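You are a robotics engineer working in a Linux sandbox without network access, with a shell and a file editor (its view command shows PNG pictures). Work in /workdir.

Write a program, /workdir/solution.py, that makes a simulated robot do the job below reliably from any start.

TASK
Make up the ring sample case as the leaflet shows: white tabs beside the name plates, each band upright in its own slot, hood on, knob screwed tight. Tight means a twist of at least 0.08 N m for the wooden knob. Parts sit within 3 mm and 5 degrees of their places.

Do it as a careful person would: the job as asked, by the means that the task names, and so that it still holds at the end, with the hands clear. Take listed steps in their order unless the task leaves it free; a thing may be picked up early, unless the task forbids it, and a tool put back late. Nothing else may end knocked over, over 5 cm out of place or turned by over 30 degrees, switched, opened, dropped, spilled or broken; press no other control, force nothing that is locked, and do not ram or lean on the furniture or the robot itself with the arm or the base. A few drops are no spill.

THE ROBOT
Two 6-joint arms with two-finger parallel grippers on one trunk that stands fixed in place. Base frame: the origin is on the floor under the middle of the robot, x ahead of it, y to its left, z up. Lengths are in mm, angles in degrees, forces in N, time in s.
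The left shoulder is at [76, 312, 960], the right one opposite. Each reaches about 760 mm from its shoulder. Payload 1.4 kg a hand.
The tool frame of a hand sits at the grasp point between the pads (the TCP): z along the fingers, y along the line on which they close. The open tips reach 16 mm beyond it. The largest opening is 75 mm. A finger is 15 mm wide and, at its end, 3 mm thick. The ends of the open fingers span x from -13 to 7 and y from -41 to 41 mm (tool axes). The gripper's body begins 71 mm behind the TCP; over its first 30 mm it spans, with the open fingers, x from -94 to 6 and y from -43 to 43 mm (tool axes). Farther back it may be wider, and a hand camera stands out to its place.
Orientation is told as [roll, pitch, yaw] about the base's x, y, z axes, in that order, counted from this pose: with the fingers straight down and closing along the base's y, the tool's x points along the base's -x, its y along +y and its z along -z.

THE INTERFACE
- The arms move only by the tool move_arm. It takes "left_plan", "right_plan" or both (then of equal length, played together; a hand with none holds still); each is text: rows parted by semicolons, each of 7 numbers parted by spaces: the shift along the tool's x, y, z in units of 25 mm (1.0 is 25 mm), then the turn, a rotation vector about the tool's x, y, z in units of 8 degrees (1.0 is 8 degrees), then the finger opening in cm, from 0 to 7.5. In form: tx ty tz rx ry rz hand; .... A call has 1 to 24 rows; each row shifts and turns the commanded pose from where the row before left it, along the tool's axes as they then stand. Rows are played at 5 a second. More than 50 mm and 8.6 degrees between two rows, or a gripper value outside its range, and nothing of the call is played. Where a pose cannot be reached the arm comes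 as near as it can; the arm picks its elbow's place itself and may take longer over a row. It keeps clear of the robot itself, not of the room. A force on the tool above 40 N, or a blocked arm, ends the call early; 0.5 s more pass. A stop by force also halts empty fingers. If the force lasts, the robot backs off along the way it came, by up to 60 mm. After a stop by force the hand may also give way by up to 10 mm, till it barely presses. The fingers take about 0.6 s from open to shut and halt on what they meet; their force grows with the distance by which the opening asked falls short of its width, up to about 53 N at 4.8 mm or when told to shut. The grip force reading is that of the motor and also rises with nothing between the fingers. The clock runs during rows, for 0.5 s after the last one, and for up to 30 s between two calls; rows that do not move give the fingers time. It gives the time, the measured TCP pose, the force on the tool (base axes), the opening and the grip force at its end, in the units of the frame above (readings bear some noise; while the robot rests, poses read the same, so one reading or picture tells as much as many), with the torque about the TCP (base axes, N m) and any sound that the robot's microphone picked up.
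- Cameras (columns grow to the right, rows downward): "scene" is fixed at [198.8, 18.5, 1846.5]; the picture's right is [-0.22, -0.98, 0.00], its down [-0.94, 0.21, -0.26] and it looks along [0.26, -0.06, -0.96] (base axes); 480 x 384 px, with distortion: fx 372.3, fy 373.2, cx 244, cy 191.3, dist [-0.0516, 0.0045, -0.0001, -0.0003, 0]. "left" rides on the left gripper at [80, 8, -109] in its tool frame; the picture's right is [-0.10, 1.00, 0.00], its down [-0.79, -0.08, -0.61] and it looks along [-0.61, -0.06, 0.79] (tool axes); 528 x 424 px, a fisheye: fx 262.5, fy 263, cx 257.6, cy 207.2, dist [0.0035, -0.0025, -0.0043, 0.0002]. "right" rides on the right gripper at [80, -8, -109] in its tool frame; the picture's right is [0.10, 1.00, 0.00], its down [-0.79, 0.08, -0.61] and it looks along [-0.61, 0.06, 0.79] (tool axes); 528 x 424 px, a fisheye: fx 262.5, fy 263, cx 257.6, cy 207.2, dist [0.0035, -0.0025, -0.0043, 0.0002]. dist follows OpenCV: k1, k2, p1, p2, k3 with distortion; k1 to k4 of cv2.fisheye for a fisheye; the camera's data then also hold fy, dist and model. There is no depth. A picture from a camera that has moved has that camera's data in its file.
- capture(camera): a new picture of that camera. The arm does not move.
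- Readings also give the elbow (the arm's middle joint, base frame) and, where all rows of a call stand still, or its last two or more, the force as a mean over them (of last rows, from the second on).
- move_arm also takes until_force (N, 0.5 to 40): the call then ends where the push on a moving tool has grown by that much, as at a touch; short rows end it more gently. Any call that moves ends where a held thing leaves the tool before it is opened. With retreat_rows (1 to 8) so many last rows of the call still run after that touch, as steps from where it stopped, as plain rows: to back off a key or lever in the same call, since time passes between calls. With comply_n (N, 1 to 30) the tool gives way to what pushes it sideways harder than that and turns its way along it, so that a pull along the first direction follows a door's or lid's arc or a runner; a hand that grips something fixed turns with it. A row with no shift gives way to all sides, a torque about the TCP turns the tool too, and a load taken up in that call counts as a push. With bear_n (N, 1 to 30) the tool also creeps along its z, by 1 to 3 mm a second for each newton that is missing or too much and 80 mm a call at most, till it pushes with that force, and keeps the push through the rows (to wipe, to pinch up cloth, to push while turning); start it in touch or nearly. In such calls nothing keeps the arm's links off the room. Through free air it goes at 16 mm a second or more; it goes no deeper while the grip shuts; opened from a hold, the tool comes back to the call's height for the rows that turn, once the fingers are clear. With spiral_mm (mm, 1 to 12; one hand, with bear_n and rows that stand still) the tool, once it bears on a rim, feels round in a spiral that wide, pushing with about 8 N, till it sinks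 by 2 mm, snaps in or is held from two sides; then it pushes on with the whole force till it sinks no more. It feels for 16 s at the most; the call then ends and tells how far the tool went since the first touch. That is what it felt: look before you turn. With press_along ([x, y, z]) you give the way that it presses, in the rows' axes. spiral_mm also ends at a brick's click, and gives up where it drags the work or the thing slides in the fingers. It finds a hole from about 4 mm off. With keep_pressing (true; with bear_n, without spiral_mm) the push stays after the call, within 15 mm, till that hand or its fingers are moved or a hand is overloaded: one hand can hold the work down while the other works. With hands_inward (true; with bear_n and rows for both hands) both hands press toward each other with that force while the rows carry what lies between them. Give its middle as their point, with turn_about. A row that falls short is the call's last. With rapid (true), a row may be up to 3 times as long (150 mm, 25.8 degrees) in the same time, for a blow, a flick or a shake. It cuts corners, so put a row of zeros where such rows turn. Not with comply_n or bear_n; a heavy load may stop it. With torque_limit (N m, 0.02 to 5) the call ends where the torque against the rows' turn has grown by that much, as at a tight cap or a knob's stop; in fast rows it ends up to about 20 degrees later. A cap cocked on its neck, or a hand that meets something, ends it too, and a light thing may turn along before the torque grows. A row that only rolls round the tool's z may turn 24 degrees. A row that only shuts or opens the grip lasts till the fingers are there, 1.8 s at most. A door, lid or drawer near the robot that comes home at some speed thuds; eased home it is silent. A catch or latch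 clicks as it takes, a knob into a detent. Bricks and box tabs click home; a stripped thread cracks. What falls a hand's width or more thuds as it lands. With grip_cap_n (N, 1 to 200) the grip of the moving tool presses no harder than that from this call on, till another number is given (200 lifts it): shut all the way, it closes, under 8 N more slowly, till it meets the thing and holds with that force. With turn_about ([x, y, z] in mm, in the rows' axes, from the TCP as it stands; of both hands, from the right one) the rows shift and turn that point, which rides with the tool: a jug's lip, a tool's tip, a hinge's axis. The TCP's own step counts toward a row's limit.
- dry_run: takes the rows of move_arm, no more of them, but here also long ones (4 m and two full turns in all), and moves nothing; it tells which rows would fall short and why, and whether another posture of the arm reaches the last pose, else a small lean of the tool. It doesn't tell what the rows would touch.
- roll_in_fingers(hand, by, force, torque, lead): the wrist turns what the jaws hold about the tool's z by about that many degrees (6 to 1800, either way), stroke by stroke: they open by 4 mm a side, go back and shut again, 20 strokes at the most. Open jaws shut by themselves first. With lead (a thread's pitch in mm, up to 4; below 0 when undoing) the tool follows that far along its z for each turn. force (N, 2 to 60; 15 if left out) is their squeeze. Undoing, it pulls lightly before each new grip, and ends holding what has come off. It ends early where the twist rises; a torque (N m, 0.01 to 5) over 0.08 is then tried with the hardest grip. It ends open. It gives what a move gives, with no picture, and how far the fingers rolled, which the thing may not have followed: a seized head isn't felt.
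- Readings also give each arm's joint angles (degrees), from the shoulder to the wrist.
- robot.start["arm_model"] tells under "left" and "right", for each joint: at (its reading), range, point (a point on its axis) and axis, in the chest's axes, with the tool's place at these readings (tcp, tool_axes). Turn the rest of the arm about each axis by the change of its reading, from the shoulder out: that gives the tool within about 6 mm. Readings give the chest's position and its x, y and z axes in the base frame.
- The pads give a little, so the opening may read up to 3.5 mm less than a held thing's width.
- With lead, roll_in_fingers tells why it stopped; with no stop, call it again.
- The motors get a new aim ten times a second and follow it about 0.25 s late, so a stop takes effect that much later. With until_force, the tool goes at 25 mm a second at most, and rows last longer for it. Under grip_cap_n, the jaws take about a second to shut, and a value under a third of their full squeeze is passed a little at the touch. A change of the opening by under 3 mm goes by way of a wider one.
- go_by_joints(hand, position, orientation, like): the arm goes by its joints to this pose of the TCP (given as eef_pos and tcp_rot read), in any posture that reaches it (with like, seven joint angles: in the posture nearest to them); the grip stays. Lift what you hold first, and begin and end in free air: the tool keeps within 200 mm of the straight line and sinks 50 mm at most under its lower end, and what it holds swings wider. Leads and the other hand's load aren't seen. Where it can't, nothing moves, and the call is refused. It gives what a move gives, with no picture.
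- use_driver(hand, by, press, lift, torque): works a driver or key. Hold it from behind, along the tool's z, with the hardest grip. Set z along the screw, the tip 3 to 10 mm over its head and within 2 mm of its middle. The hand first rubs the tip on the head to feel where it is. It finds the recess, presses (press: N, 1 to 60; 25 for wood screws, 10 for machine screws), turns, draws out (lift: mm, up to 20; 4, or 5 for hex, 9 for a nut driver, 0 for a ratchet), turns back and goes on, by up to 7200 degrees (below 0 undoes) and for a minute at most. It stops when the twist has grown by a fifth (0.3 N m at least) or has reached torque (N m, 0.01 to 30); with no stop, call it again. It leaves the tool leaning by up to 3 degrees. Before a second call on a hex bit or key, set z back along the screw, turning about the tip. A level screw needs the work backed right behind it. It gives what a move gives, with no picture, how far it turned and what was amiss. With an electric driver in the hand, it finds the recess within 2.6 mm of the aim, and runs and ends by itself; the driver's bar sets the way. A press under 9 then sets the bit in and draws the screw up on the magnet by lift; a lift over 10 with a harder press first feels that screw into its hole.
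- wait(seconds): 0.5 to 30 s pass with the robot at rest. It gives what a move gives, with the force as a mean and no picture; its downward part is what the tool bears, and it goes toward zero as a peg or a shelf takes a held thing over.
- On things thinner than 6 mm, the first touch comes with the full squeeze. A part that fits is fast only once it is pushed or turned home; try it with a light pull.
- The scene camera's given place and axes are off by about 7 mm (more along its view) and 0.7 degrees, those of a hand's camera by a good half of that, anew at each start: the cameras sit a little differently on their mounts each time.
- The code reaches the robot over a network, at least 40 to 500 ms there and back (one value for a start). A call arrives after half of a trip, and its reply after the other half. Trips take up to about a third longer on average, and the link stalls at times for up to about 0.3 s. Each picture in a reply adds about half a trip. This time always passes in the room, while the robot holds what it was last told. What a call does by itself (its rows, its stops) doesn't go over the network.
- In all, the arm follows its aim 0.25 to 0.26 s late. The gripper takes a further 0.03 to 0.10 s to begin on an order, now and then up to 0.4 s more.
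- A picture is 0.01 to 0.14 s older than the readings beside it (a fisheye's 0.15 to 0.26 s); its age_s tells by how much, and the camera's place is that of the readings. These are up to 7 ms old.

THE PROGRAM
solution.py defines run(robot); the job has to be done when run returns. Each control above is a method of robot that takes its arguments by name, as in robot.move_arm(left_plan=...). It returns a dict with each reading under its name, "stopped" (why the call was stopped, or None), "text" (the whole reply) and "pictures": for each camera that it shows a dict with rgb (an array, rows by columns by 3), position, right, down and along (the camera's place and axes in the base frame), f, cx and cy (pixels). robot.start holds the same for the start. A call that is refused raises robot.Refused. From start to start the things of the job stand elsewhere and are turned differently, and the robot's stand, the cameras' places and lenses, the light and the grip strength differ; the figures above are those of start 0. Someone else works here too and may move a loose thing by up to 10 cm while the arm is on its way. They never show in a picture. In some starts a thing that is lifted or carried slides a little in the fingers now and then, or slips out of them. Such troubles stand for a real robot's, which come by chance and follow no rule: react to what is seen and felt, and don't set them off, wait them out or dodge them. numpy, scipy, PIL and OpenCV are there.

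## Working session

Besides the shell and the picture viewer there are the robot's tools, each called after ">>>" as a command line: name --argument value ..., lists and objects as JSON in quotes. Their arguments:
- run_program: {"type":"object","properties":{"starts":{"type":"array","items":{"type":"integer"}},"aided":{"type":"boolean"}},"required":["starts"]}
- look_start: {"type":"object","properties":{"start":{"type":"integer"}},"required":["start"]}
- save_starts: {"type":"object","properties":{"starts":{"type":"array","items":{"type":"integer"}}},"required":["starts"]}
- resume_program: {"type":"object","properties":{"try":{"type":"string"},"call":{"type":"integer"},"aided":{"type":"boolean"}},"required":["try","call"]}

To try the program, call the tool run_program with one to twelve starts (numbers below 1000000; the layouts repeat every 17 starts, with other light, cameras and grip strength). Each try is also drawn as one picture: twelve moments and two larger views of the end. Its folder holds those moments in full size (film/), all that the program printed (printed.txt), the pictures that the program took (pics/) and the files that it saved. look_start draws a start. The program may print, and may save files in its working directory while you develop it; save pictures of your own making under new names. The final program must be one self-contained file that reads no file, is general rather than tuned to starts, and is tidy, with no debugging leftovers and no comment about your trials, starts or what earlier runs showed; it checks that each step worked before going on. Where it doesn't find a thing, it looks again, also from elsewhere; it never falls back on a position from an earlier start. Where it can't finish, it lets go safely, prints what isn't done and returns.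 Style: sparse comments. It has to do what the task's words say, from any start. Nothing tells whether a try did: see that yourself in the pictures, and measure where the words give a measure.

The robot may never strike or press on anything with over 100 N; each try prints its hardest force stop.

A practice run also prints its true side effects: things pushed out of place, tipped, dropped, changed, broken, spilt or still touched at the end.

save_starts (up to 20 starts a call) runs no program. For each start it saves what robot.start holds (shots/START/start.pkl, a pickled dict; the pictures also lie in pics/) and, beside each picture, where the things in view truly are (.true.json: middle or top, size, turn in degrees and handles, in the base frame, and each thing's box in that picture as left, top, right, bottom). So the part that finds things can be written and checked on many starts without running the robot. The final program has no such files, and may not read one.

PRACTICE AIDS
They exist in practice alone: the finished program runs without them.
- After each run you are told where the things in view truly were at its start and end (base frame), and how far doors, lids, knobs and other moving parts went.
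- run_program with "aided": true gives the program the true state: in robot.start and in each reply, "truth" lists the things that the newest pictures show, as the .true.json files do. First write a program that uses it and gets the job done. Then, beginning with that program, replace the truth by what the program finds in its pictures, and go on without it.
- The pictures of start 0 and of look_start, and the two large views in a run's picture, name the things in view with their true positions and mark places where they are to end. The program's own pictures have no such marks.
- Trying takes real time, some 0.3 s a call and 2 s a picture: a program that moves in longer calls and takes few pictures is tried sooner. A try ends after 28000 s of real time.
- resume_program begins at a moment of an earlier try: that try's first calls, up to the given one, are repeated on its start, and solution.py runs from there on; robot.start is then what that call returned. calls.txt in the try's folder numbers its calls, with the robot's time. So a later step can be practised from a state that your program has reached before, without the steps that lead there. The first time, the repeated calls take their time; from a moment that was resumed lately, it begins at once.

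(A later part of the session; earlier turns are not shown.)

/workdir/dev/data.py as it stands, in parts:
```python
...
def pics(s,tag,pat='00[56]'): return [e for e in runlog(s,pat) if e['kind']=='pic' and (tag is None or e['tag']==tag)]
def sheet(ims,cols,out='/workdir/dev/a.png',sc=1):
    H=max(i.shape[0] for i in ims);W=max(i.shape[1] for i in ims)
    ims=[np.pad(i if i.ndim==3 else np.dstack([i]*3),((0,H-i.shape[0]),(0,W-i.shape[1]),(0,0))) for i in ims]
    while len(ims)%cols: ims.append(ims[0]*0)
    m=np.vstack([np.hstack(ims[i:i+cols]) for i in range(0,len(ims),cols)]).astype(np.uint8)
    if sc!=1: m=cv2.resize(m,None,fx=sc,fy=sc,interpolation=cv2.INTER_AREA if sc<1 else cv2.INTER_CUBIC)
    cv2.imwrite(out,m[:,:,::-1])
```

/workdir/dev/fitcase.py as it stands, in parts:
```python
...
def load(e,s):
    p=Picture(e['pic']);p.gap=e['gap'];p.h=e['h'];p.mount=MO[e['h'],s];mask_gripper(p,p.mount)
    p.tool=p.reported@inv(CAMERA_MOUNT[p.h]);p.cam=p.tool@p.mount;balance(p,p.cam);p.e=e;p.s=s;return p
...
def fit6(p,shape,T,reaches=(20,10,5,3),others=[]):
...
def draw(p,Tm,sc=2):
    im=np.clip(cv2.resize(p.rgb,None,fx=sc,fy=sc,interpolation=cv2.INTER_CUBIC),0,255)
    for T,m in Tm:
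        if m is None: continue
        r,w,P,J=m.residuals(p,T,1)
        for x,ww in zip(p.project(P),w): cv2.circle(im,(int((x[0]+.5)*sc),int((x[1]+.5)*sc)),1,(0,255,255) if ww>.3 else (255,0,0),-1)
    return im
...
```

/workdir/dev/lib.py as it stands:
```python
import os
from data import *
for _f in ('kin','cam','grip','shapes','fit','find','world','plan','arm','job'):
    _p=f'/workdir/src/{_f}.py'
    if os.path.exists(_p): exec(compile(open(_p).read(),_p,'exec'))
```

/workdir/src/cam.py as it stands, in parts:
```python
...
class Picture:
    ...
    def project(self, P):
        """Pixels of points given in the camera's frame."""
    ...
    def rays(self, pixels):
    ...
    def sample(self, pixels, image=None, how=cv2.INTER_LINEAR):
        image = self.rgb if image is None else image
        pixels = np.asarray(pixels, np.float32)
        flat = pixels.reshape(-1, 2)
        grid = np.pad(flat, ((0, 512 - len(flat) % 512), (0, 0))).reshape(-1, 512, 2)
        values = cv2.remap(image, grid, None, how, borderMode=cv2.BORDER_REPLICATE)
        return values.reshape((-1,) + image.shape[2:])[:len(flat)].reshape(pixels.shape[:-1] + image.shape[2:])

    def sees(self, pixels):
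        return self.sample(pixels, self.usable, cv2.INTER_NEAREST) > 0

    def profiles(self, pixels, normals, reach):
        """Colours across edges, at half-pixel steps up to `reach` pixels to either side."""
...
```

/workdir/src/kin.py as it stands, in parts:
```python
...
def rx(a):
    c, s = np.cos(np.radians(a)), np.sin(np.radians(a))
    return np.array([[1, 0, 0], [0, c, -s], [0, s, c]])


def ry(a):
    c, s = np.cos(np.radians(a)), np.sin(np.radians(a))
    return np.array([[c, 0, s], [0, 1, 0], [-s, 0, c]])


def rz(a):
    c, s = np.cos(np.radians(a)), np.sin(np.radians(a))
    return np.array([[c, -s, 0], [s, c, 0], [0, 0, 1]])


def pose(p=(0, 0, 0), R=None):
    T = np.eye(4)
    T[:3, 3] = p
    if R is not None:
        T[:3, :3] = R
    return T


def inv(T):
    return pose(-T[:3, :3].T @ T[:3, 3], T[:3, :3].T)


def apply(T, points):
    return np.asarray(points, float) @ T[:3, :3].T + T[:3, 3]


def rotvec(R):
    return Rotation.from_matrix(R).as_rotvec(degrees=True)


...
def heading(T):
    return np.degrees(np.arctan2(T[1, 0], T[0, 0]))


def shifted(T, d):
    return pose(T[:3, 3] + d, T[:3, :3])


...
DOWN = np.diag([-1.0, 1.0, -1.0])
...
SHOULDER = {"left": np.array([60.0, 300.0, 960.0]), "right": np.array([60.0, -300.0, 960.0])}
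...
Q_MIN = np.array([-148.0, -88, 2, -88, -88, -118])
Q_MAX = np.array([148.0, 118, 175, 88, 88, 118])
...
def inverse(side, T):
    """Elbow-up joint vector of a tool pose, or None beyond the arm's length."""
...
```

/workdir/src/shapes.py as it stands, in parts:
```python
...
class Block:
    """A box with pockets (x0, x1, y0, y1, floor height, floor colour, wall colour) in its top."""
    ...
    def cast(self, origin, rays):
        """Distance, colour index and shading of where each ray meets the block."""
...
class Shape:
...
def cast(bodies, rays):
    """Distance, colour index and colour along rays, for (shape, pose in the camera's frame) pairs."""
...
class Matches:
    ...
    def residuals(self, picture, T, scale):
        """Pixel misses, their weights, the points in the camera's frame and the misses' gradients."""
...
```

>>> run_program --starts '[19,21,22,25]' --aided true

```text
start 19: the program ran to its end; ended at 117 s after 81 calls; force stops 0; side effects: none; picture: runs/008_start19/film.png
truly, at the start (base frame, mm): wooden case base middle [279.0, 8.0, 750.0], turned 178.0 degrees; blue velvet bar middle [244.0, 193.0, 750.0], turned -86.0 degrees; rose gold name plate middle [450.0, -237.0, 760.0], turned -74.0 degrees; narrow rose gold band middle [406.0, 245.0, 756.0], turned -96.0 degrees; medium rose gold band middle [496.0, 294.0, 756.0], turned -96.0 degrees; wide rose gold band middle [442.0, 183.0, 756.0], turned -96.0 degrees; red velvet bar middle [299.0, 351.0, 750.0], turned -77.0 degrees; yellow gold name plate middle [424.0, -145.0, 760.0], turned -74.0 degrees; medium yellow gold band middle [448.0, 241.0, 756.0], turned -96.0 degrees; wide yellow gold band middle [412.0, 303.0, 756.0], turned -96.0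 degrees; green velvet bar middle [323.0, 176.0, 750.0], turned -89.0 degrees; white gold name plate middle [437.0, -191.0, 760.0], turned -74.0 degrees; medium white gold band middle [400.0, 188.0, 756.0], turned -96.0 degrees; wide white gold band middle [490.0, 236.0, 756.0], turned -96.0 degrees; clear hood middle [264.0, -227.0, 768.0], turned -82.0 degrees; wooden knob middle [453.0, -20.0, 752.0], turned -72.0 degrees
truly, at the end (base frame, mm): wooden case base middle [279.0, 8.0, 750.0], turned 178.0 degrees; blue velvet bar middle [244.0, 193.0, 750.0], turned -86.0 degrees; rose gold name plate middle [450.0, -237.0, 760.0], turned -74.0 degrees; narrow rose gold band middle [406.0, 245.0, 756.0], turned -96.0 degrees; medium rose gold band middle [496.0, 294.0, 756.0], turned -96.0 degrees; wide rose gold band middle [442.0, 183.0, 756.0], turned -96.0 degrees; red velvet bar middle [299.0, 351.0, 750.0], turned -77.0 degrees; yellow gold name plate middle [424.0, -145.0, 760.0], turned -74.0 degrees; narrow yellow gold band middle [483.0, 179.0, 756.0], turned -96.0 degrees; medium yellow gold band middle [448.0, 241.0, 756.0], turned -96.0 degrees; wide yellow gold band middle [412.0, 303.0, 756.0], turned -96.0 degrees; green velvet bar middle [323.0, 176.0, 750.0], turned -89.0 degrees; white gold name plate middle [437.0, -191.0, 760.0], turned -74.0 degrees; narrow white gold band middle [454.0, 299.0, 756.0], turned -96.0 degrees; medium white gold band middle [400.0, 188.0, 756.0], turned -96.0 degrees; wide white gold band middle [490.0, 236.0, 756.0], turned -96.0 degrees

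start 21: the program ran to its end; ended at 185 s after 110 calls; force stops 0; side effects: none; picture: runs/008_start21/film.png
truly, at the start (base frame, mm): wooden case base middle [474.0, 16.0, 750.0], turned 180.0 degrees; blue velvet bar middle [435.0, 196.0, 750.0], turned 100.0 degrees; rose gold name plate middle [565.0, -328.0, 760.0], turned -118.0 degrees; medium rose gold band middle [646.0, 285.0, 756.0], turned -106.0 degrees; wide rose gold band middle [574.0, 184.0, 756.0], turned -106.0 degrees; red velvet bar middle [356.0, 223.0, 750.0], turned 90.0 degrees; yellow gold name plate middle [611.0, -244.0, 760.0], turned -118.0 degrees; medium yellow gold band middle [590.0, 240.0, 756.0], turned -106.0 degrees; wide yellow gold band middle [565.0, 308.0, 756.0], turned -106.0 degrees; green velvet bar middle [397.0, 423.0, 750.0], turned 24.0 degrees; white gold name plate middle [588.0, -286.0, 760.0], turned -118.0 degrees; medium white gold band middle [534.0, 196.0, 756.0], turned -106.0 degrees; wide white gold band middle [630.0, 229.0, 756.0], turned -106.0 degrees; clear hood middle [435.0, -312.0, 768.0], turned 83.0 degrees; wooden knob middle [434.0, -163.0, 752.0], turned 112.0 degrees; slotted strip middle [588.0, -286.0, 747.0], turned -118.0 degrees
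truly, at the end (base frame, mm): wooden case base middle [474.0, 16.0, 750.0], turned 180.0 degrees; blue velvet bar middle [435.0, 196.0, 750.0], turned 100.0 degrees; rose gold name plate middle [565.0, -328.0, 760.0], turned -118.0 degrees; narrow rose gold band middle [549.0, 252.0, 756.0], turned -106.0 degrees; medium rose gold band middle [646.0, 285.0, 756.0], turned -106.0 degrees; wide rose gold band middle [574.0, 184.0, 756.0], turned -106.0 degrees; red velvet bar middle [356.0, 223.0, 750.0], turned 90.0 degrees; yellow gold name plate middle [611.0, -244.0, 760.0], turned -118.0 degrees; narrow yellow gold band middle [615.0, 173.0, 756.0], turned -106.0 degrees; medium yellow gold band middle [590.0, 240.0, 756.0], turned -106.0 degrees; wide yellow gold band middle [565.0, 308.0, 756.0], turned -106.0 degrees; green velvet bar middle [397.0, 423.0, 750.0], turned 24.0 degrees; white gold name plate middle [588.0, -286.0, 760.0], turned -118.0 degrees; narrow white gold band middle [605.0, 296.0, 756.0], turned -106.0 degrees; medium white gold band middle [534.0, 196.0, 756.0], turned -106.0 degrees; wide white gold band middle [630.0, 229.0, 756.0], turned -106.0 degrees

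start 22: the program ran to its end; ended at 85 s after 52 calls; force stops 0; side effects: none; picture: runs/008_start22/film.png
truly, at the start (base frame, mm): wooden case base middle [351.0, 24.0, 750.0], turned 156.0 degrees; blue velvet bar middle [296.0, 236.0, 750.0], turned -84.0 degrees; rose gold name plate middle [562.0, -208.0, 760.0], turned -86.0 degrees; narrow rose gold band middle [455.0, 241.0, 756.0], turned -87.0 degrees; medium rose gold band middle [536.0, 303.0, 756.0], turned -87.0 degrees; wide rose gold band middle [500.0, 185.0, 756.0], turned -87.0 degrees; red velvet bar middle [544.0, 377.0, 750.0], turned 165.0 degrees; yellow gold name plate middle [555.0, -112.0, 760.0], turned -86.0 degrees; narrow yellow gold band middle [542.0, 188.0, 756.0], turned -87.0 degrees; medium yellow gold band middle [497.0, 243.0, 756.0], turned -87.0 degrees; wide yellow gold band middle [452.0, 299.0, 756.0], turned -87.0 degrees; green velvet bar middle [390.0, 296.0, 750.0], turned -79.0 degrees; white gold name plate middle [559.0, -160.0, 760.0], turned -86.0 degrees; narrow white gold band middle [494.0, 301.0, 756.0], turned -87.0 degrees; medium white gold band middle [458.0, 183.0, 756.0], turned -87.0 degrees; wide white gold band middle [539.0, 245.0, 756.0], turned -87.0 degrees
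truly, at the end (base frame, mm): wooden case base middle [351.0, 24.0, 750.0], turned 156.0 degrees; blue velvet bar middle [296.0, 236.0, 750.0], turned -84.0 degrees; rose gold name plate middle [562.0, -208.0, 760.0], turned -86.0 degrees; narrow rose gold band middle [455.0, 241.0, 756.0], turned -87.0 degrees; medium rose gold band middle [536.0, 303.0, 756.0], turned -87.0 degrees; wide rose gold band middle [500.0, 185.0, 756.0], turned -87.0 degrees; red velvet bar middle [544.0, 377.0, 750.0], turned 165.0 degrees; yellow gold name plate middle [555.0, -112.0, 760.0], turned -86.0 degrees; narrow yellow gold band middle [542.0, 188.0, 756.0], turned -87.0 degrees; medium yellow gold band middle [497.0, 243.0, 756.0], turned -87.0 degrees; wide yellow gold band middle [452.0, 299.0, 756.0], turned -87.0 degrees; green velvet bar middle [390.0, 296.0, 750.0], turned -79.0 degrees; white gold name plate middle [559.0, -160.0, 760.0], turned -86.0 degrees; narrow white gold band middle [494.0, 301.0, 756.0], turned -87.0 degrees; medium white gold band middle [458.0, 183.0, 756.0], turned -87.0 degrees; wide white gold band middle [539.0, 245.0, 756.0], turned -87.0 degrees

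start 25: the program ran to its end; ended at 154 s after 95 calls; force stops 0; side effects: none; picture: runs/008_start25/film.png
truly, at the start (base frame, mm): wooden case base middle [395.0, 105.0, 750.0], turned 74.0 degrees; blue velvet bar middle [383.0, 442.0, 750.0], turned -88.0 degrees; rose gold name plate middle [525.0, -198.0, 760.0], turned -94.0 degrees; medium rose gold band middle [571.0, 421.0, 756.0], turned -86.0 degrees; wide rose gold band middle [537.0, 302.0, 756.0], turned -86.0 degrees; red velvet bar middle [297.0, 443.0, 750.0], turned 72.0 degrees; yellow gold name plate middle [532.0, -102.0, 760.0], turned -94.0 degrees; medium yellow gold band middle [533.0, 360.0, 756.0], turned -86.0 degrees; wide yellow gold band middle [487.0, 415.0, 756.0], turned -86.0 degrees; green velvet bar middle [381.0, 302.0, 750.0], turned -96.0 degrees; white gold name plate middle [528.0, -150.0, 760.0], turned -94.0 degrees; medium white gold band middle [495.0, 299.0, 756.0], turned -86.0 degrees; wide white gold band middle [575.0, 363.0, 756.0], turned -86.0 degrees; clear hood middle [367.0, -161.0, 768.0], turned 83.0 degrees; wooden knob middle [548.0, 22.0, 752.0], turned 18.0 degrees; slotted strip middle [528.0, -150.0, 747.0], turned -94.0 degrees
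truly, at the end (base frame, mm): wooden case base middle [395.0, 105.0, 750.0], turned 74.0 degrees; blue velvet bar middle [436.0, 445.0, 750.0], turned -92.0 degrees; rose gold name plate middle [525.0, -198.0, 760.0], turned -94.0 degrees; narrow rose gold band middle [491.0, 357.0, 756.0], turned -86.0 degrees; wide rose gold band middle [537.0, 302.0, 756.0], turned -86.0 degrees; red velvet bar middle [297.0, 443.0, 750.0], turned 72.0 degrees; yellow gold name plate middle [532.0, -102.0, 760.0], turned -94.0 degrees; medium yellow gold band middle [533.0, 360.0, 756.0], turned -86.0 degrees; wide yellow gold band middle [487.0, 415.0, 756.0], turned -86.0 degrees; green velvet bar middle [381.0, 302.0, 750.0], turned -96.0 degrees; white gold name plate middle [528.0, -150.0, 760.0], turned -94.0 degrees; medium white gold band middle [495.0, 299.0, 756.0], turned -86.0 degrees; wide white gold band middle [575.0, 363.0, 756.0], turned -86.0 degrees; clear hood middle [367.0, -161.0, 768.0], turned 83.0 degrees; wooden knob middle [548.0, 22.0, 752.0], turned 18.0 degrees; pink box middle [358.0, -410.0, 752.0], turned -96.0 degrees
```

```bash
cd /workdir/dev && cat > crops.py <<'E'
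from fitcase import *
import sys
def crop(p,name,half,size=330,z=None):
    t={t['name']:t for t in p.e['truth']}.get(name) or LAY[p.s%17][name]
    c=np.array(t['centre']);
    if z: c[2]=z
    P=apply(inv(p.cam),c);u=p.project(P);r=half*262/np.linalg.norm(P)
    g=np.stack(np.meshgrid(np.linspace(r,-r,size),np.linspace(r,-r,size)),-1)+u
    return np.clip(p.sample(g,how=cv2.INTER_CUBIC)*1.2,0,255)
if __name__=='__main__':
  ims=[]
  for name,half,k,z in (('red velvet bar',70,2,0),('green velvet bar',70,2,0),('blue velvet bar',70,1,0),('black drying rack',85,5,0),('slotted strip',70,5,0),('wooden knob',30,5,0),('clear hood',30,5,790)):
    E=[(e,s) for s in (19,21,25) for e in pics(s,name,'008')]
    for i in np.linspace(0,len(E)-1,k).astype(int): ims.append(crop(load(*E[i]),name,half,z=z))
  sheet(ims,5)
E
OMP_NUM_THREADS=1 python3 crops.py
```

```text
(no output)
```

View /workdir/dev/a.png

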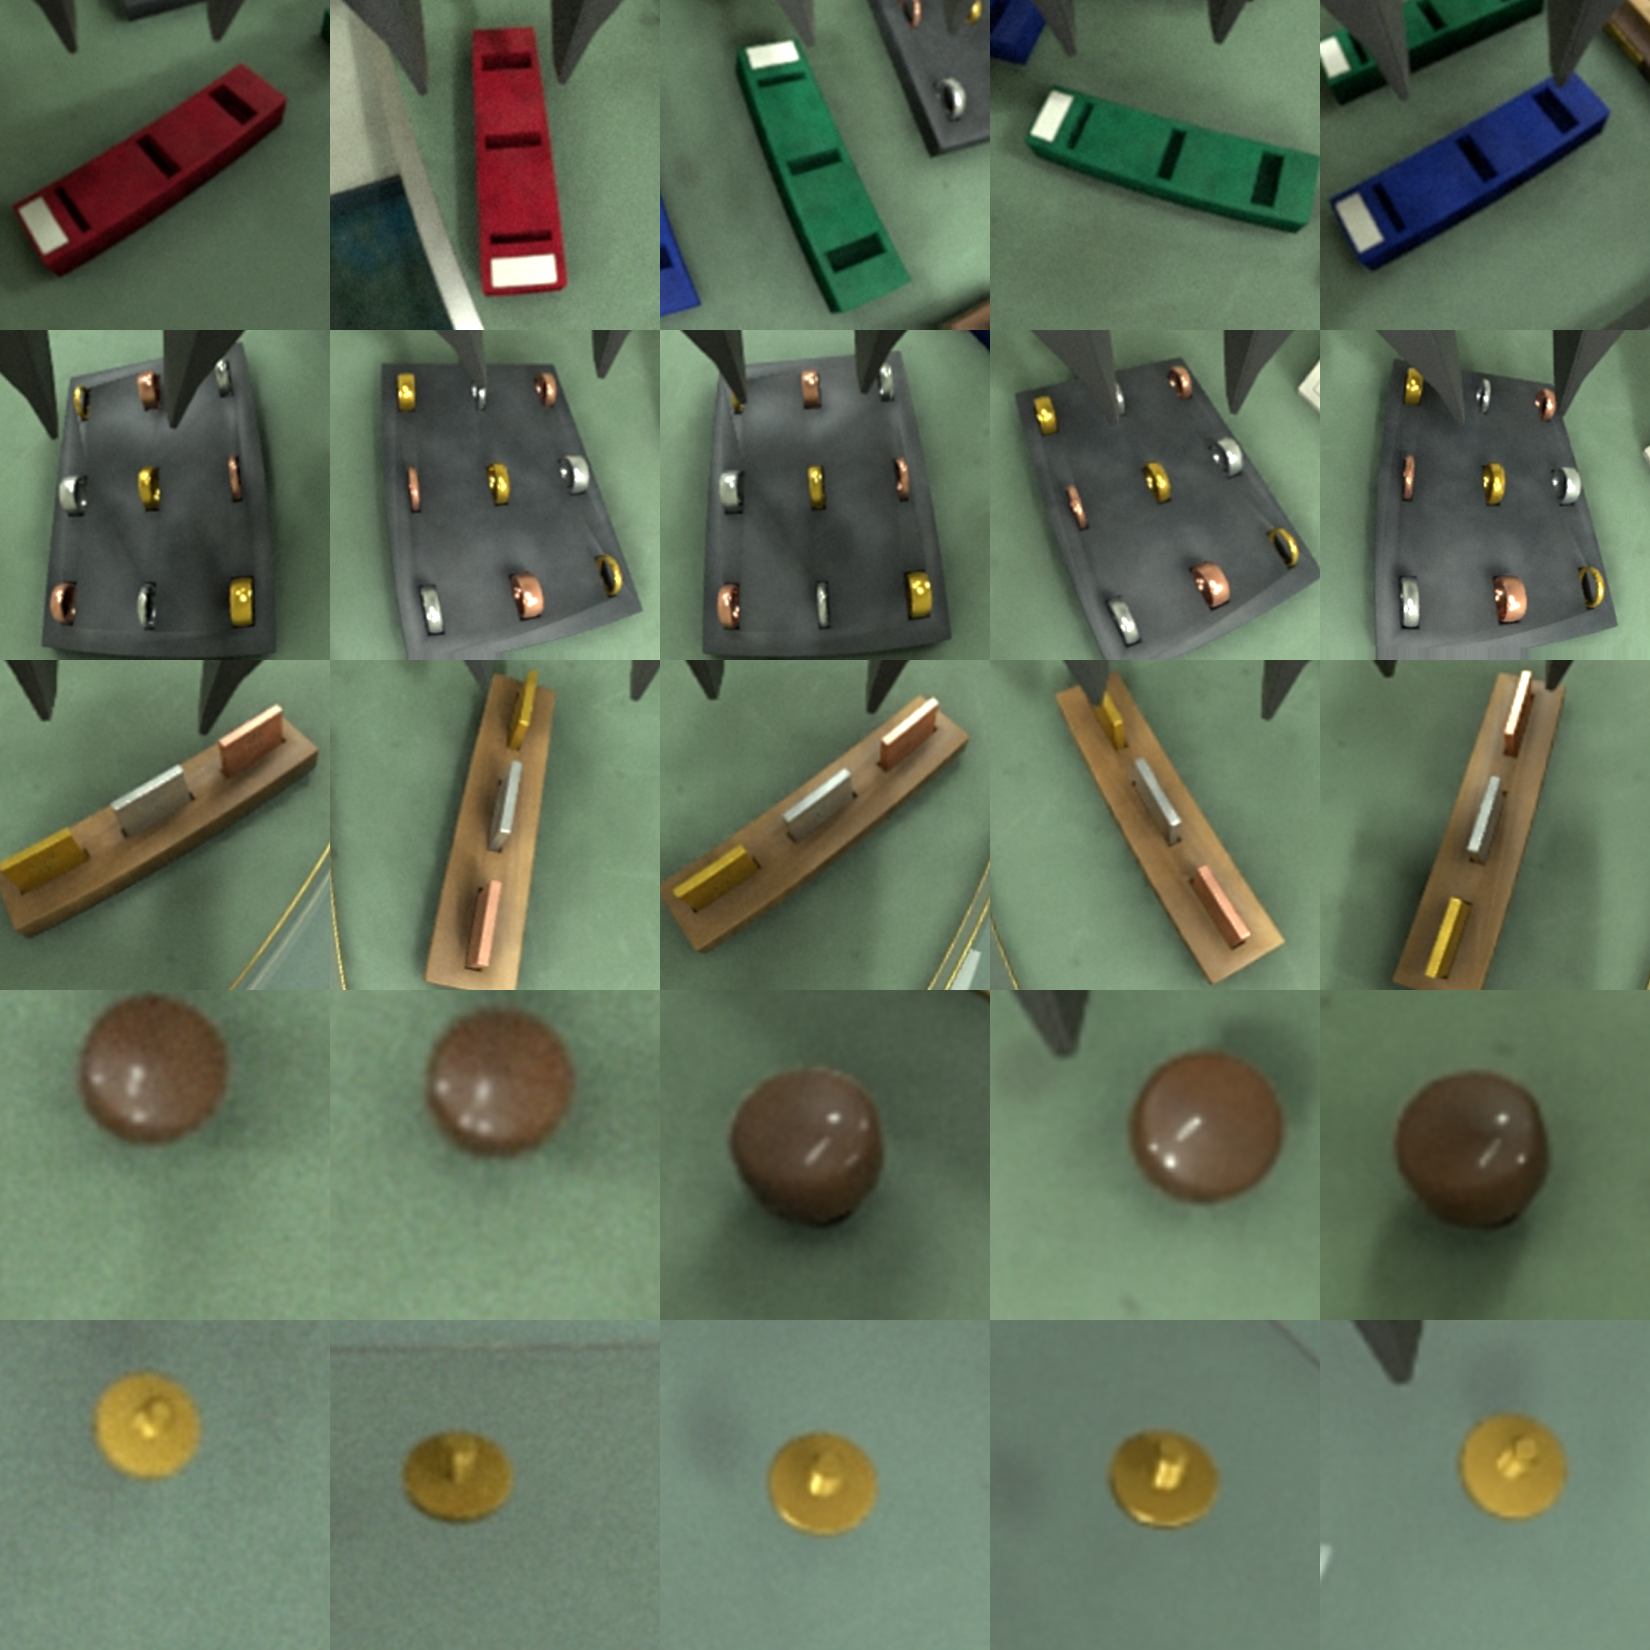

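```bash
cd /workdir/dev && cat > fitgeo.py <<'E'
from fitcase import *
def bar(v,col,counts=None):
    hx,hy,hz,t0,t1,tw,a0,a1,b0,b1,c0,c1,sw=v
    return Shape([Block((-hx,-hy,0),(hx,hy,hz),col,[(t0,t1,-tw,tw,hz-.01,'tab','tab')]+[(a,b,-sw,sw,10,'hollow','hollow') for a,b in((a0,a1),(b0,b1),(c0,c1))])],3,counts)
def strip(v,col,counts=None):
    hx,hy,hz,px,py,pz,d=v
    return Shape([Block((-hx,-hy,0),(hx,hy,hz),'strip')]+[Block((k*d-px,-py,hz),(k*d+px,py,pz),c) for k,c in zip((-1,0,1),('yellow','white','rose'))],3,counts)
def rack(v,col,counts=None):
    hx,hy,hz=v
    return Shape([Block((-hx,-hy,0),(hx,hy,hz),'rack')],4,counts)
ims=[]
for mk,V,names in ((bar,[60,15,20,-57,-47,12,-42,-38,-3,3,35.5,44.5,11],['red velvet bar','green velvet bar','blue velvet bar']),(strip,[72,16,14,15,2,34,48],['slotted strip']),(rack,[82,56,14],['black drying rack'])):
    V=np.array(V,float);G=[]
    for s in (19,21,22,25):
      for name in names:
        for e in pics(s,name,'008'):
            p=load(e,s);t={t['name']:t for t in e['truth']}.get(name) or LAY[s%17][name];p.col=name.split()[0];S=mk(V,p.col)
            T0=inv(p.cam)@pose([*t['centre'][:2],TABLE],rz(t['yaw']));best=None
            for d in [(0,0),(8,0),(-8,0),(0,8),(0,-8),(12,12),(-12,12),(12,-12),(-12,-12)]:
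                T,m,q=fit6(p,S,T0@pose([*d,0]),(12,8,5,3,3))
                if best is None or q>best[2]: best=T,m,q
            p.T,p.m,p.q=best;G.append(p)
    print(np.array([p.q for p in G]));G=[p for p in G if p.q>.35]
    for it in range(4):
        n=len(V);H=np.zeros((n,n));g=np.zeros(n)
        for p in G:
            S=mk(V,p.col);dP=[(mk(V+.01*e,p.col,S.counts).points-S.points)/.01 for e in np.eye(n)]
            p.T,m,p.q=fit6(p,S,p.T,(4,3));r,w,P,J=m.residuals(p,p.T,.7);p.m=m
            k=[np.flatnonzero((S.points==x).all(1))[0] for x in m.points]
            JS=np.stack([((d[k]@p.T[:3,:3].T)*J).sum(1) for d in dP],1)
            JP=np.hstack([J,np.radians(np.cross(P,J))]);sw=np.sqrt(w)[:,None]
            Q=np.linalg.qr(JP*sw)[0];A=JS*sw;A-=Q@(Q.T@A)
            H+=A.T@A;g+=A.T@(r*sw[:,0])
        H[0,0]+=1e7;V+=np.linalg.solve(H+np.eye(n),g)
    print(V,np.mean([p.q for p in G]),len(G))
    ims+=[draw(p,[(p.T,p.m)],2)[:520,230:830] for p in (G[0],G[-1])]
    cols={}
    for p in G:
        u=np.stack(np.meshgrid(np.arange(0,528,2),np.arange(0,424,2)),-1).reshape(-1,2);u=u[p.sees(u)]
        d,pa,co=cast([(mk(V,p.col),p.T)],p.rays(u))
        for k in set(pa):
            for side in (0,1):
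                sel=(pa==k)&((co[:,0]<PALETTE[k,0])==side)
                if sel.sum()>15: cols.setdefault((list(COLOURS)[k]+(p.col if list(COLOURS)[k]=='hollow' else ''),side),[]).append(np.median(p.sample(u[sel]),0))
    for k,v in cols.items(): print(k,np.percentile(v,[0,50,100],0).round().astype(int).tolist())
sheet(ims,3,sc=.9)
E
OMP_NUM_THREADS=1 python3 fitgeo.py
```

```text
[0.55 0.59 0.67 0.63 0.55 0.56 0.64 0.48 0.49 0.52 0.66 0.71 0.56 0.54 0.61 0.62 0.59 0.53 0.54 0.52 0.64 0.53 0.65 0.59 0.67 0.63 0.56 0.48 0.44 0.58 0.59 0.59 0.63 0.65 0.39 0.54]
[ 60.    14.87  19.13 -58.35 -47.8   11.37 -41.96 -37.93  -3.15   3.39  35.63  44.76  11.23] 0.6914435582272395 36
('table', 0) [[63, 74, 64], [83, 97, 77], [100, 120, 96]]
('hollowred', 0) [[11, 0, 1], [28, 3, 5], [58, 9, 15]]
('hollowred', 1) [[22, 0, 1], [33, 2, 4], [69, 12, 18]]
('red', 0) [[76, 16, 21], [91, 23, 29], [132, 32, 43]]
('red', 1) [[29, 3, 4], [49, 8, 11], [97, 21, 29]]
('tab', 0) [[100, 105, 85], [183, 188, 162], [257, 263, 234]]
('green', 0) [[18, 63, 39], [24, 79, 51], [31, 95, 64]]
('green', 1) [[2, 19, 9], [9, 41, 24], [19, 56, 37]]
('hollowgreen', 0) [[0, 7, 2], [3, 23, 12], [7, 34, 20]]
('hollowgreen', 1) [[0, 9, 4], [4, 35, 19], [10, 51, 31]]
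('hollowblue', 0) [[0, 1, 8], [3, 6, 23], [4, 8, 29]]
('hollowblue', 1) [[1, 3, 17], [1, 5, 23], [6, 12, 44]]
('blue', 0) [[12, 23, 55], [22, 35, 80], [27, 41, 91]]
('blue', 1) [[3, 7, 21], [4, 9, 29], [9, 19, 41]]
[0.54 0.4  0.56 0.44 0.47 0.54 0.39 0.45]
[72.   15.99 12.61 15.01  1.83 32.71 48.  ] 0.4926732673148402 8
('table', 0) [[95, 114, 92], [99, 119, 96], [108, 130, 105]]
('strip', 0) [[92, 74, 47], [104, 83, 53], [120, 97, 63]]
('strip', 1) [[47, 41, 24], [70, 68, 47], [78, 71, 47]]
('rose', 0) [[164, 122, 93], [216, 175, 140], [253, 234, 192]]
('rose', 1) [[66, 40, 18], [87, 56, 32], [110, 78, 52]]
('yellow', 0) [[112, 93, 30], [140, 120, 42], [168, 145, 52]]
('yellow', 1) [[74, 55, 11], [83, 63, 18], [101, 78, 22]]
('white', 0) [[131, 137, 124], [146, 151, 137], [170, 175, 157]]
('white', 1) [[66, 56, 39], [76, 69, 52], [98, 89, 71]]
[0.47 0.65 0.57 0.46 0.66]
[82.   55.87 14.  ] 0.5660659566614085 5
('table', 0) [[93, 108, 87], [105, 125, 100], [109, 128, 101]]
('rack', 0) [[54, 58, 53], [65, 70, 65], [66, 71, 67]]
```

View /workdir/dev/a.png

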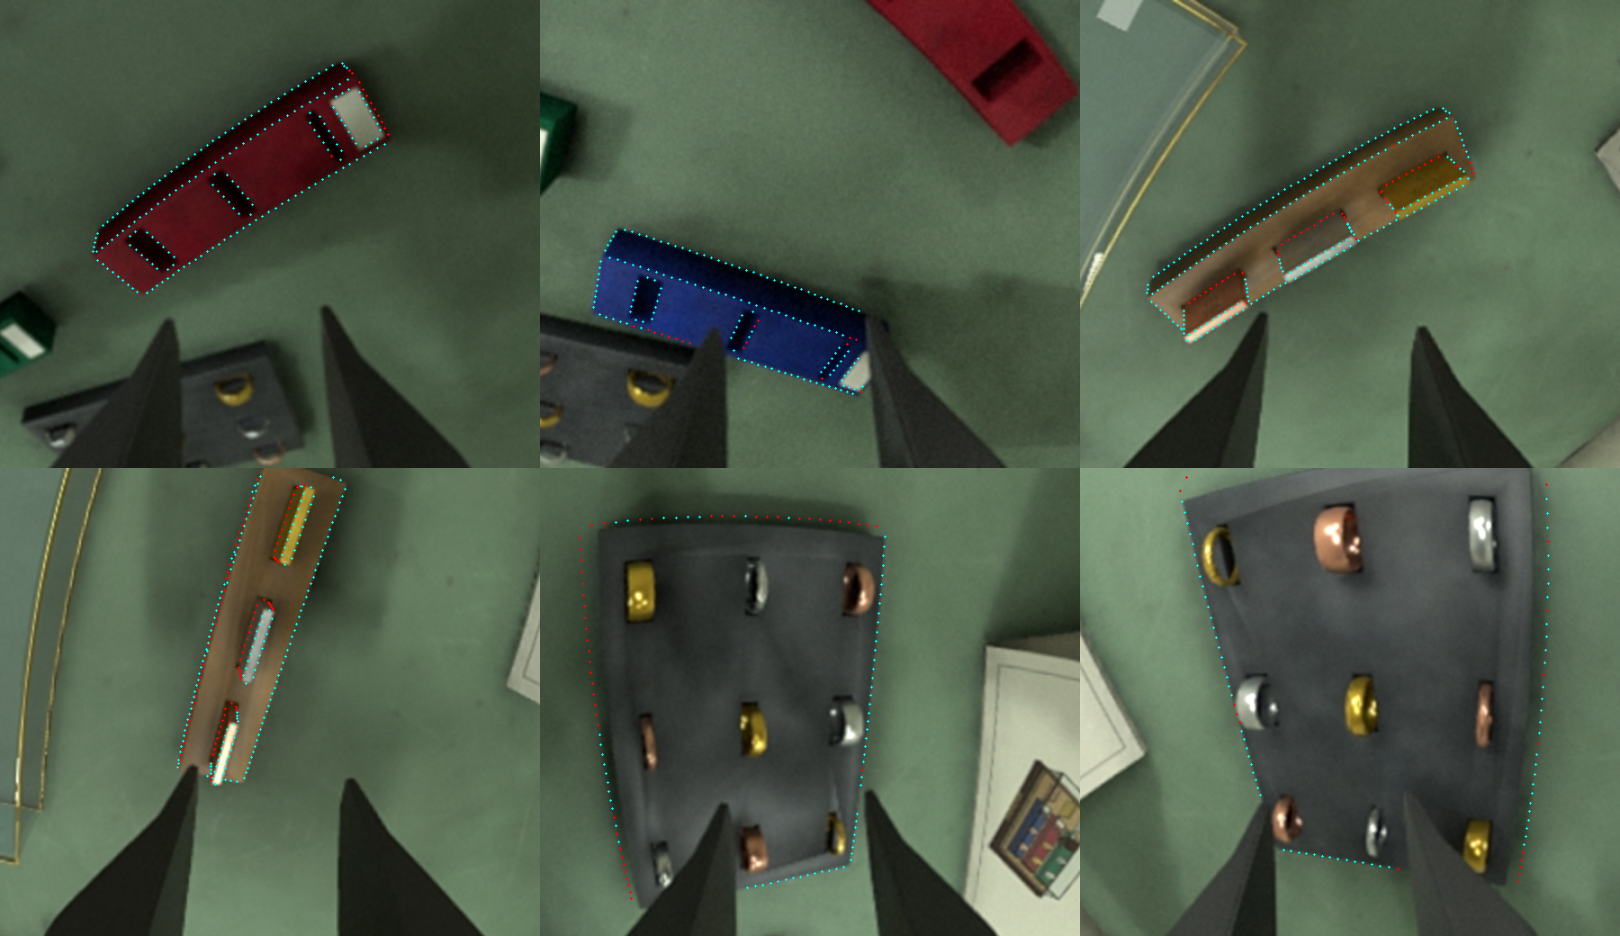

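```bash
cd /workdir/dev && python3 -c "
import cv2
a=cv2.imread('a.png');print(a.shape)
cv2.imwrite('b.png',cv2.resize(a[468:,560:1620][:, list(range(0,360))+list(range(600,1030))],None,fx=1.7,fy=1.7,interpolation=cv2.INTER_CUBIC))"
```

```text
(936, 1620, 3)
```

View /workdir/dev/b.png

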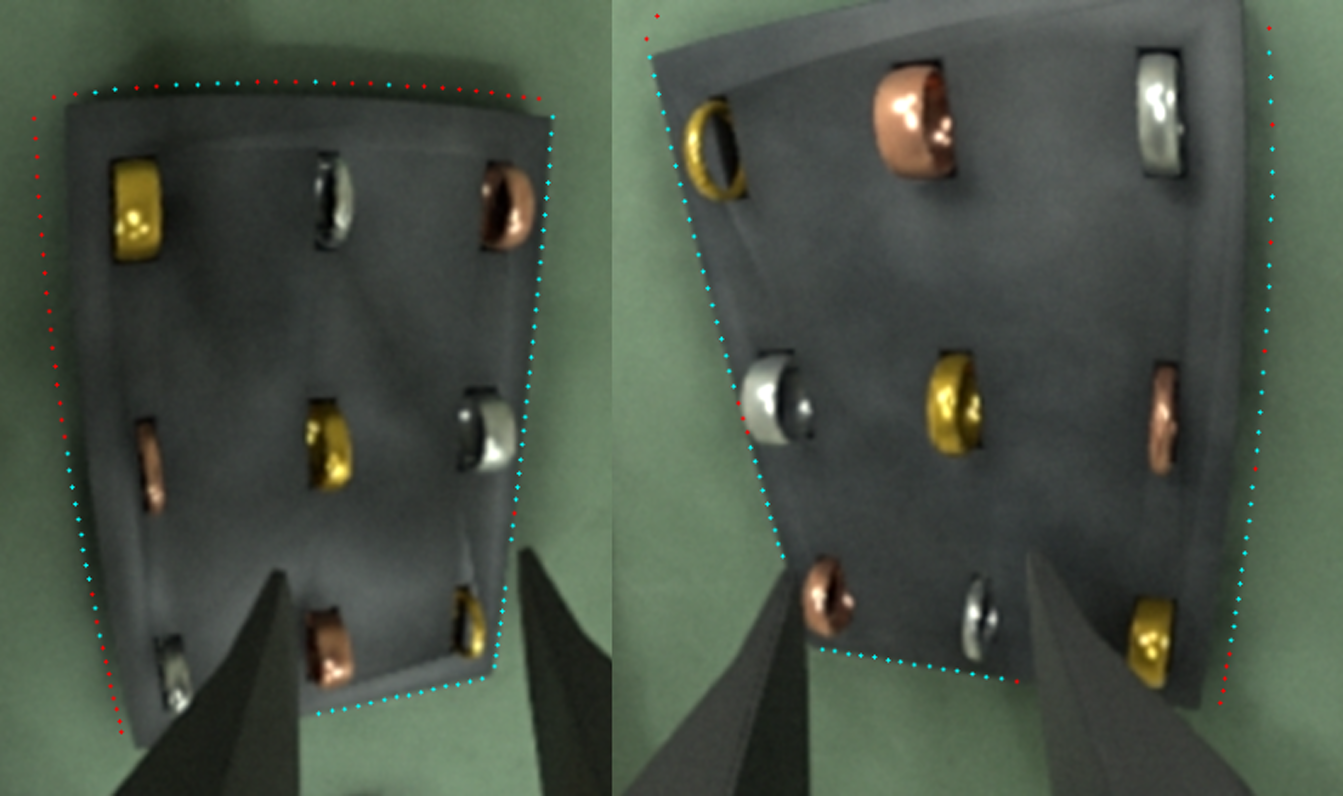

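```bash
cd /workdir/dev && cat > t1.py <<'E'
from fitcase import *
S=Shape([Block((-82,-56,0),(82,56,14),'rack')],4)
for s in (19,21,22,25):
  for e in pics(s,'black drying rack','008'):
    p=load(e,s);name='black drying rack';t={t['name']:t for t in e['truth']}.get(name) or LAY[s%17][name]
    T0=inv(p.cam)@pose([*t['centre'][:2],TABLE],rz(t['yaw']))
    T,m,q=fit6(p,S,T0,(12,8,5,3,3));D=inv(T0)@T;print(s,q,D[:3,3],rotvec(D[:3,:3]),t)
r,w,P,J=m.residuals(p,T,1)
st,pr=p.profiles(m.pixels,m.normals,3)
for k in range(0,len(r),6): print(m.points[k],m.pixels[k],r[k].round(1),w[k].round(2),pr[k,::2,1].round())
sheet([draw(p,[(T,m)],2)],1)
E
OMP_NUM_THREADS=1 python3 t1.py
```

```text
21 0.4686652531266311 [-1.21  1.12  4.59] [1.32 3.55 0.46] {'name': 'black drying rack', 'centre': [590.0, 240.0, 747.0], 'size': [164.0, 112.0, 14.0], 'yaw': -106.0, 'tilt': 0, 'foot_top_z': [740.0, 754.0]}
21 0.518002860120581 [-5.88 -0.57 -2.47] [ 1.37 -1.17 -2.01] {'name': 'black drying rack', 'centre': [590.0, 240.0, 747.0], 'size': [164.0, 112.0, 14.0], 'yaw': -106.0, 'tilt': 0, 'foot_top_z': [740.0, 754.0]}
21 0.5734123479054063 [-0.19  3.76 -0.5 ] [ 0.18  0.28 -1.14] {'name': 'black drying rack', 'centre': [590.0, 240.0, 747.0], 'size': [164.0, 112.0, 14.0], 'yaw': -106.0, 'tilt': 0, 'foot_top_z': [740.0, 754.0]}
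21 0.38781696230547447 [-5.39 -0.43 -1.25] [ 1.43 -0.91 -2.33] {'name': 'black drying rack', 'centre': [590.0, 240.0, 747.0], 'size': [164.0, 112.0, 14.0], 'yaw': -106.0, 'tilt': 0, 'foot_top_z': [740.0, 754.0]}
21 0.5311139051038212 [-4.77 -0.75 -5.28] [11.04  2.29 -0.1 ] {'name': 'black drying rack', 'centre': [590.0, 240.0, 747.0], 'size': [164.0, 112.0, 14.0], 'yaw': -106.0, 'tilt': 0, 'foot_top_z': [740.0, 754.0]}
[-78. -56.  14.] [359.09 220.22] -1.1 0.06 [88. 85. 80. 77. 74. 70. 69.]
[-54. -56.  14.] [362.89 197.41] 0.2 0.9 [94. 90. 84. 75. 66. 61. 58.]
[-30. -56.  14.] [366.69 170.67] 0.4 0.51 [97. 95. 91. 86. 77. 73. 71.]
[ -6. -56.  14.] [370.21 139.58] 0.2 0.61 [93. 91. 87. 80. 73. 68. 66.]
[ 18. -56.  14.] [373.04 104.08] 0.4 0.31 [94. 88. 84. 78. 73. 68. 65.]
[ 42. -56.  14.] [374.63  64.68] -0.2 0.58 [103. 100.  94.  87.  82.  77.  75.]
[ 66. -56.  14.] [374.39  22.74] -0.1 0.27 [114. 111. 108. 103.  99.  94.  90.]
[82. 36. 14.] [201.4    9.05] 0.0 1.0 [127. 124. 121. 110.  97.  93.  90.]
[74. 56. 14.] [173.78  29.46] 0.2 0.94 [143. 142. 138. 119.  90.  77.  77.]
[50. 56. 14.] [182.78  65.29] 0.0 1.0 [115. 115. 112.  96.  80.  76.  78.]
[26. 56. 14.] [191.94  99.71] -0.2 0.92 [110. 108. 103.  91.  82.  84.  87.]
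[ 2. 56. 14.] [200.83 131.62] -1.9 0.0 [110. 108. 103. 116. 150. 178. 186.]
[-22.  56.  14.] [209.17 160.4 ] 0.0 1.0 [114. 114. 105.  82.  70.  67.  69.]
[-82.  52.  14.] [231.06 218.31] 2.2 0.0 [107. 106. 107. 105. 104. 102. 102.]
[-82.  28.  14.] [257.74 219.59] -1.2 0.01 [96. 94. 93. 93. 94. 89. 71.]
[-82.   4.  14.] [285.86 220.86] 0.1 0.99 [79. 78. 69. 57. 47. 44. 45.]
```

View /workdir/dev/a.png

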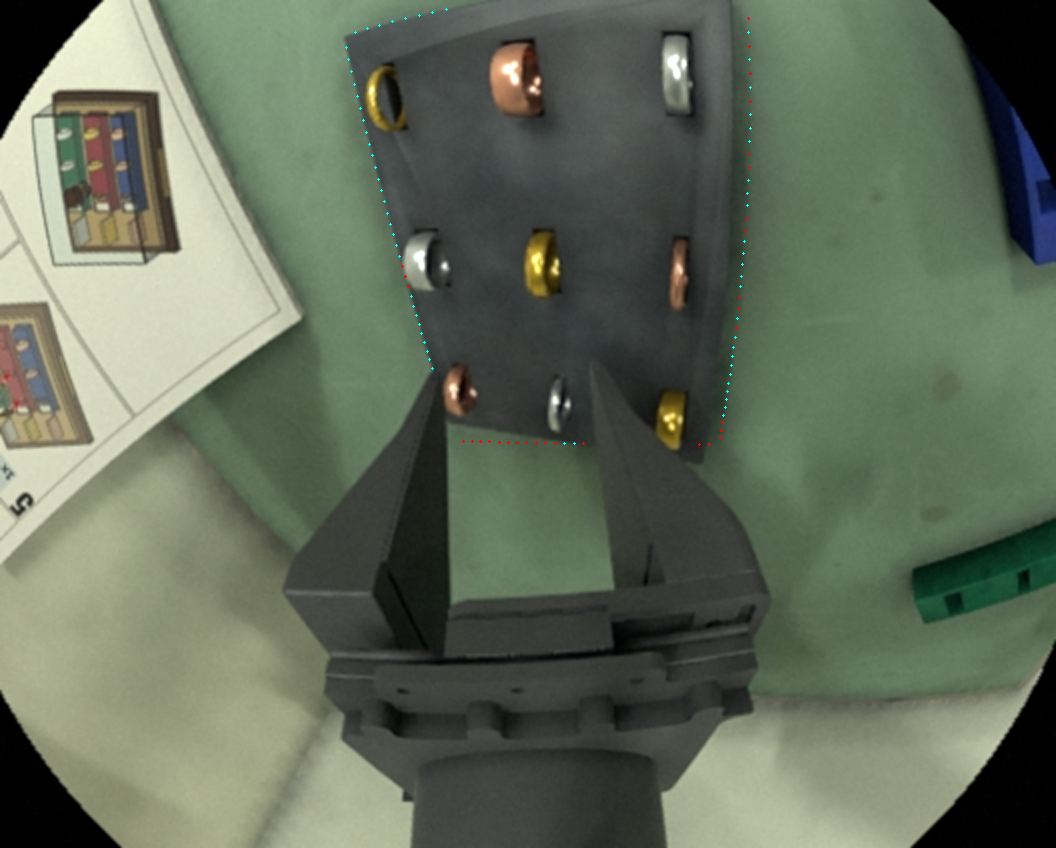

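```bash
cd /workdir/dev && cat > feas.py <<'E'
from fitcase import *
def ok(h,T,emin=24):
    for dz in (0,30):
        q=inverse(h,shifted(T,[0,0,dz]))
        if q is None or (q<Q_MIN+2).any() or (q>Q_MAX-2).any() or q[2]<emin: return False
    return True
def G(flip,pitch,side=0): return pose(R=rz(flip)@rx(side)@ry(pitch)@DOWN)@pose([0,0,-10])
def P(t,z): return pose([*t['centre'][:2],z],rz(t['yaw']))
def best(A,B,sym=(0,),sides=(0,)):
    for pm in range(0,61,5):
      for p in {-pm,pm}:
        if p>45: continue
        for h in('left','right'):
            for f in (0,180):
                for s in sym:
                  if any(ok(h,A@G(f,p,sd)) for sd in sides) and any(ok(h,B@pose(R=rz(s))@G(f,p,sd)) for sd in sides): return '%s%d'%(h[0],p)
    def one(A): return ''.join(h[0] for h in ('left','right') if any(ok(h,A@G(f,p)) for f in (0,180) for p in range(-60,46,5)))
    return '[%s>%s]'%(one(A),one(B))
for s in range(17):
    L=LAY[s];C=P(L['wooden case base'],740);out=[]
    for c,y in(('green',47.5),('red',0),('blue',-47.5)): out.append(best(P(L[c+' velvet bar'],754),C@pose([19.3,y,26])))
    out.append('|')
    for c,y in(('white',47.5),('yellow',0),('rose',-47.5)): out.append(best(P(L[c+' gold name plate'],766),C@pose([-65.5,y,32])))
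    out.append('|')
    for c,y in(('rose',-47.5),('yellow',0),('white',47.5)):
        for w,x in(('narrow',-40),('medium',0),('wide',40)): out.append(best(P(L[f'{w} {c} gold band'],762),C@pose([19.3+x,y,40],rz(90)),(0,180)) if f'{w} {c} gold band' in L else '?')
    print(s,C[:2,3],round(heading(C)),' '.join(out),[round(np.linalg.norm((C[:3,3]-SHOULDER[h])[:2])) for h in SHOULDER],'knob',[round(np.linalg.norm((L['wooden knob']['centre']-SHOULDER[h])[:2])) for h in SHOULDER] if 'wooden knob' in L else None)
E
OMP_NUM_THREADS=1 python3 feas.py
```

```text
0 [467.   6.] -86 [>lr] l-10 l0 | r-35 r-20 r-10 | l0 l-30 l-10 l-5 l-10 l-20 l-15 l-20 l-30 [502, 509] knob [677, 520]
1 [486. -14.] -80 [l>lr] r-10 l-10 | [r>lr] r5 r-5 | l0 l-10 l-20 l-25 l-20 l-30 l-20 l-30 l-40 [529, 513] knob [685, 512]
2 [279.   8.] 178 l0 l0 l0 | r0 r0 r0 | l0 l0 l0 l0 l0 l0 l0 l0 l0 [365, 378] knob [507, 483]
3 [498. -17.] 1 l-15 l-20 l-30 | r-5 r0 r0 | l-25 [>lr] l-50 [>lr] l-25 l25 l0 l5 [>lr] [541, 521] knob [672, 533]
4 [474.  16.] 180 [l>lr] l0 l0 | r-20 r-25 r-35 | l0 [>lr] l0 [>lr] l25 l0 l-30 l-10 [>lr] [502, 521] knob [595, 398]
5 [351.  24.] 156 l0 l-5 l0 | r0 r0 r0 | l0 l0 l0 l0 l0 l0 l0 l0 l0 [401, 435] knob None
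6 [360. 136.] 178 l0 l0 l15 | r-15 r-30 r-45 | l0 l0 l0 l0 l0 l0 l0 l0 l0 [342, 529] knob [528, 549]
7 [306.  49.] -102 l0 l0 l0 | r-10 r-5 r0 | l0 l0 l0 l0 l0 l0 l0 l0 l0 [351, 427] knob None
8 [395. 105.] 74 l0 l0 l0 | r0 r0 r-5 | l0 l0 l0 l0 l0 l0 l0 l0 l0 [388, 526] knob [562, 585]
9 [393. -49.] -167 l0 l0 l5 | r0 r0 r-5 | l0 l0 l0 l-35 l0 l0 l-15 l-10 l-25 [482, 417] knob [604, 634]
10 [408.  -3.] 162 r15 l0 l0 | [>lr] [>lr] [>lr] | l0 [>lr] l0 l15 l0 l0 l0 l0 l10 [461, 458] knob [692, 471]
11 [417.  71.] -99 l0 l0 l0 | r-30 r-25 r-20 | l0 l0 l0 l5 l0 l0 l0 l0 [l>lr] [424, 515] knob [544, 622]
12 [440. -23.] 164 r0 l0 l0 | r0 r-10 r-20 | l0 l0 l0 l0 l0 l0 l0 l0 l0 [499, 470] knob None
13 [438. -14.] -89 l-15 [l>lr] l0 | r-20 r-10 r0 | l0 l0 l-5 l0 l-5 l-15 l-10 l-15 l-25 [491, 474] knob [611, 424]
14 [401.  -3.] -180 l0 l0 l0 | r0 r-5 r-15 | l0 l0 l0 l0 l0 l0 l-5 l0 l0 [456, 452] knob [600, 438]
15 [359. -68.] 146 l0 l0 r0 | r0 r0 r0 | l0 l0 l0 l0 l0 l0 l0 l0 l0 [474, 378] knob [688, 401]
16 [451.  38.] -6 [l>lr] l-5 l-10 | r-10 r0 r0 | l0 l-5 l5 l0 l0 l0 l0 l0 l0 [471, 517] knob [597, 438]
```

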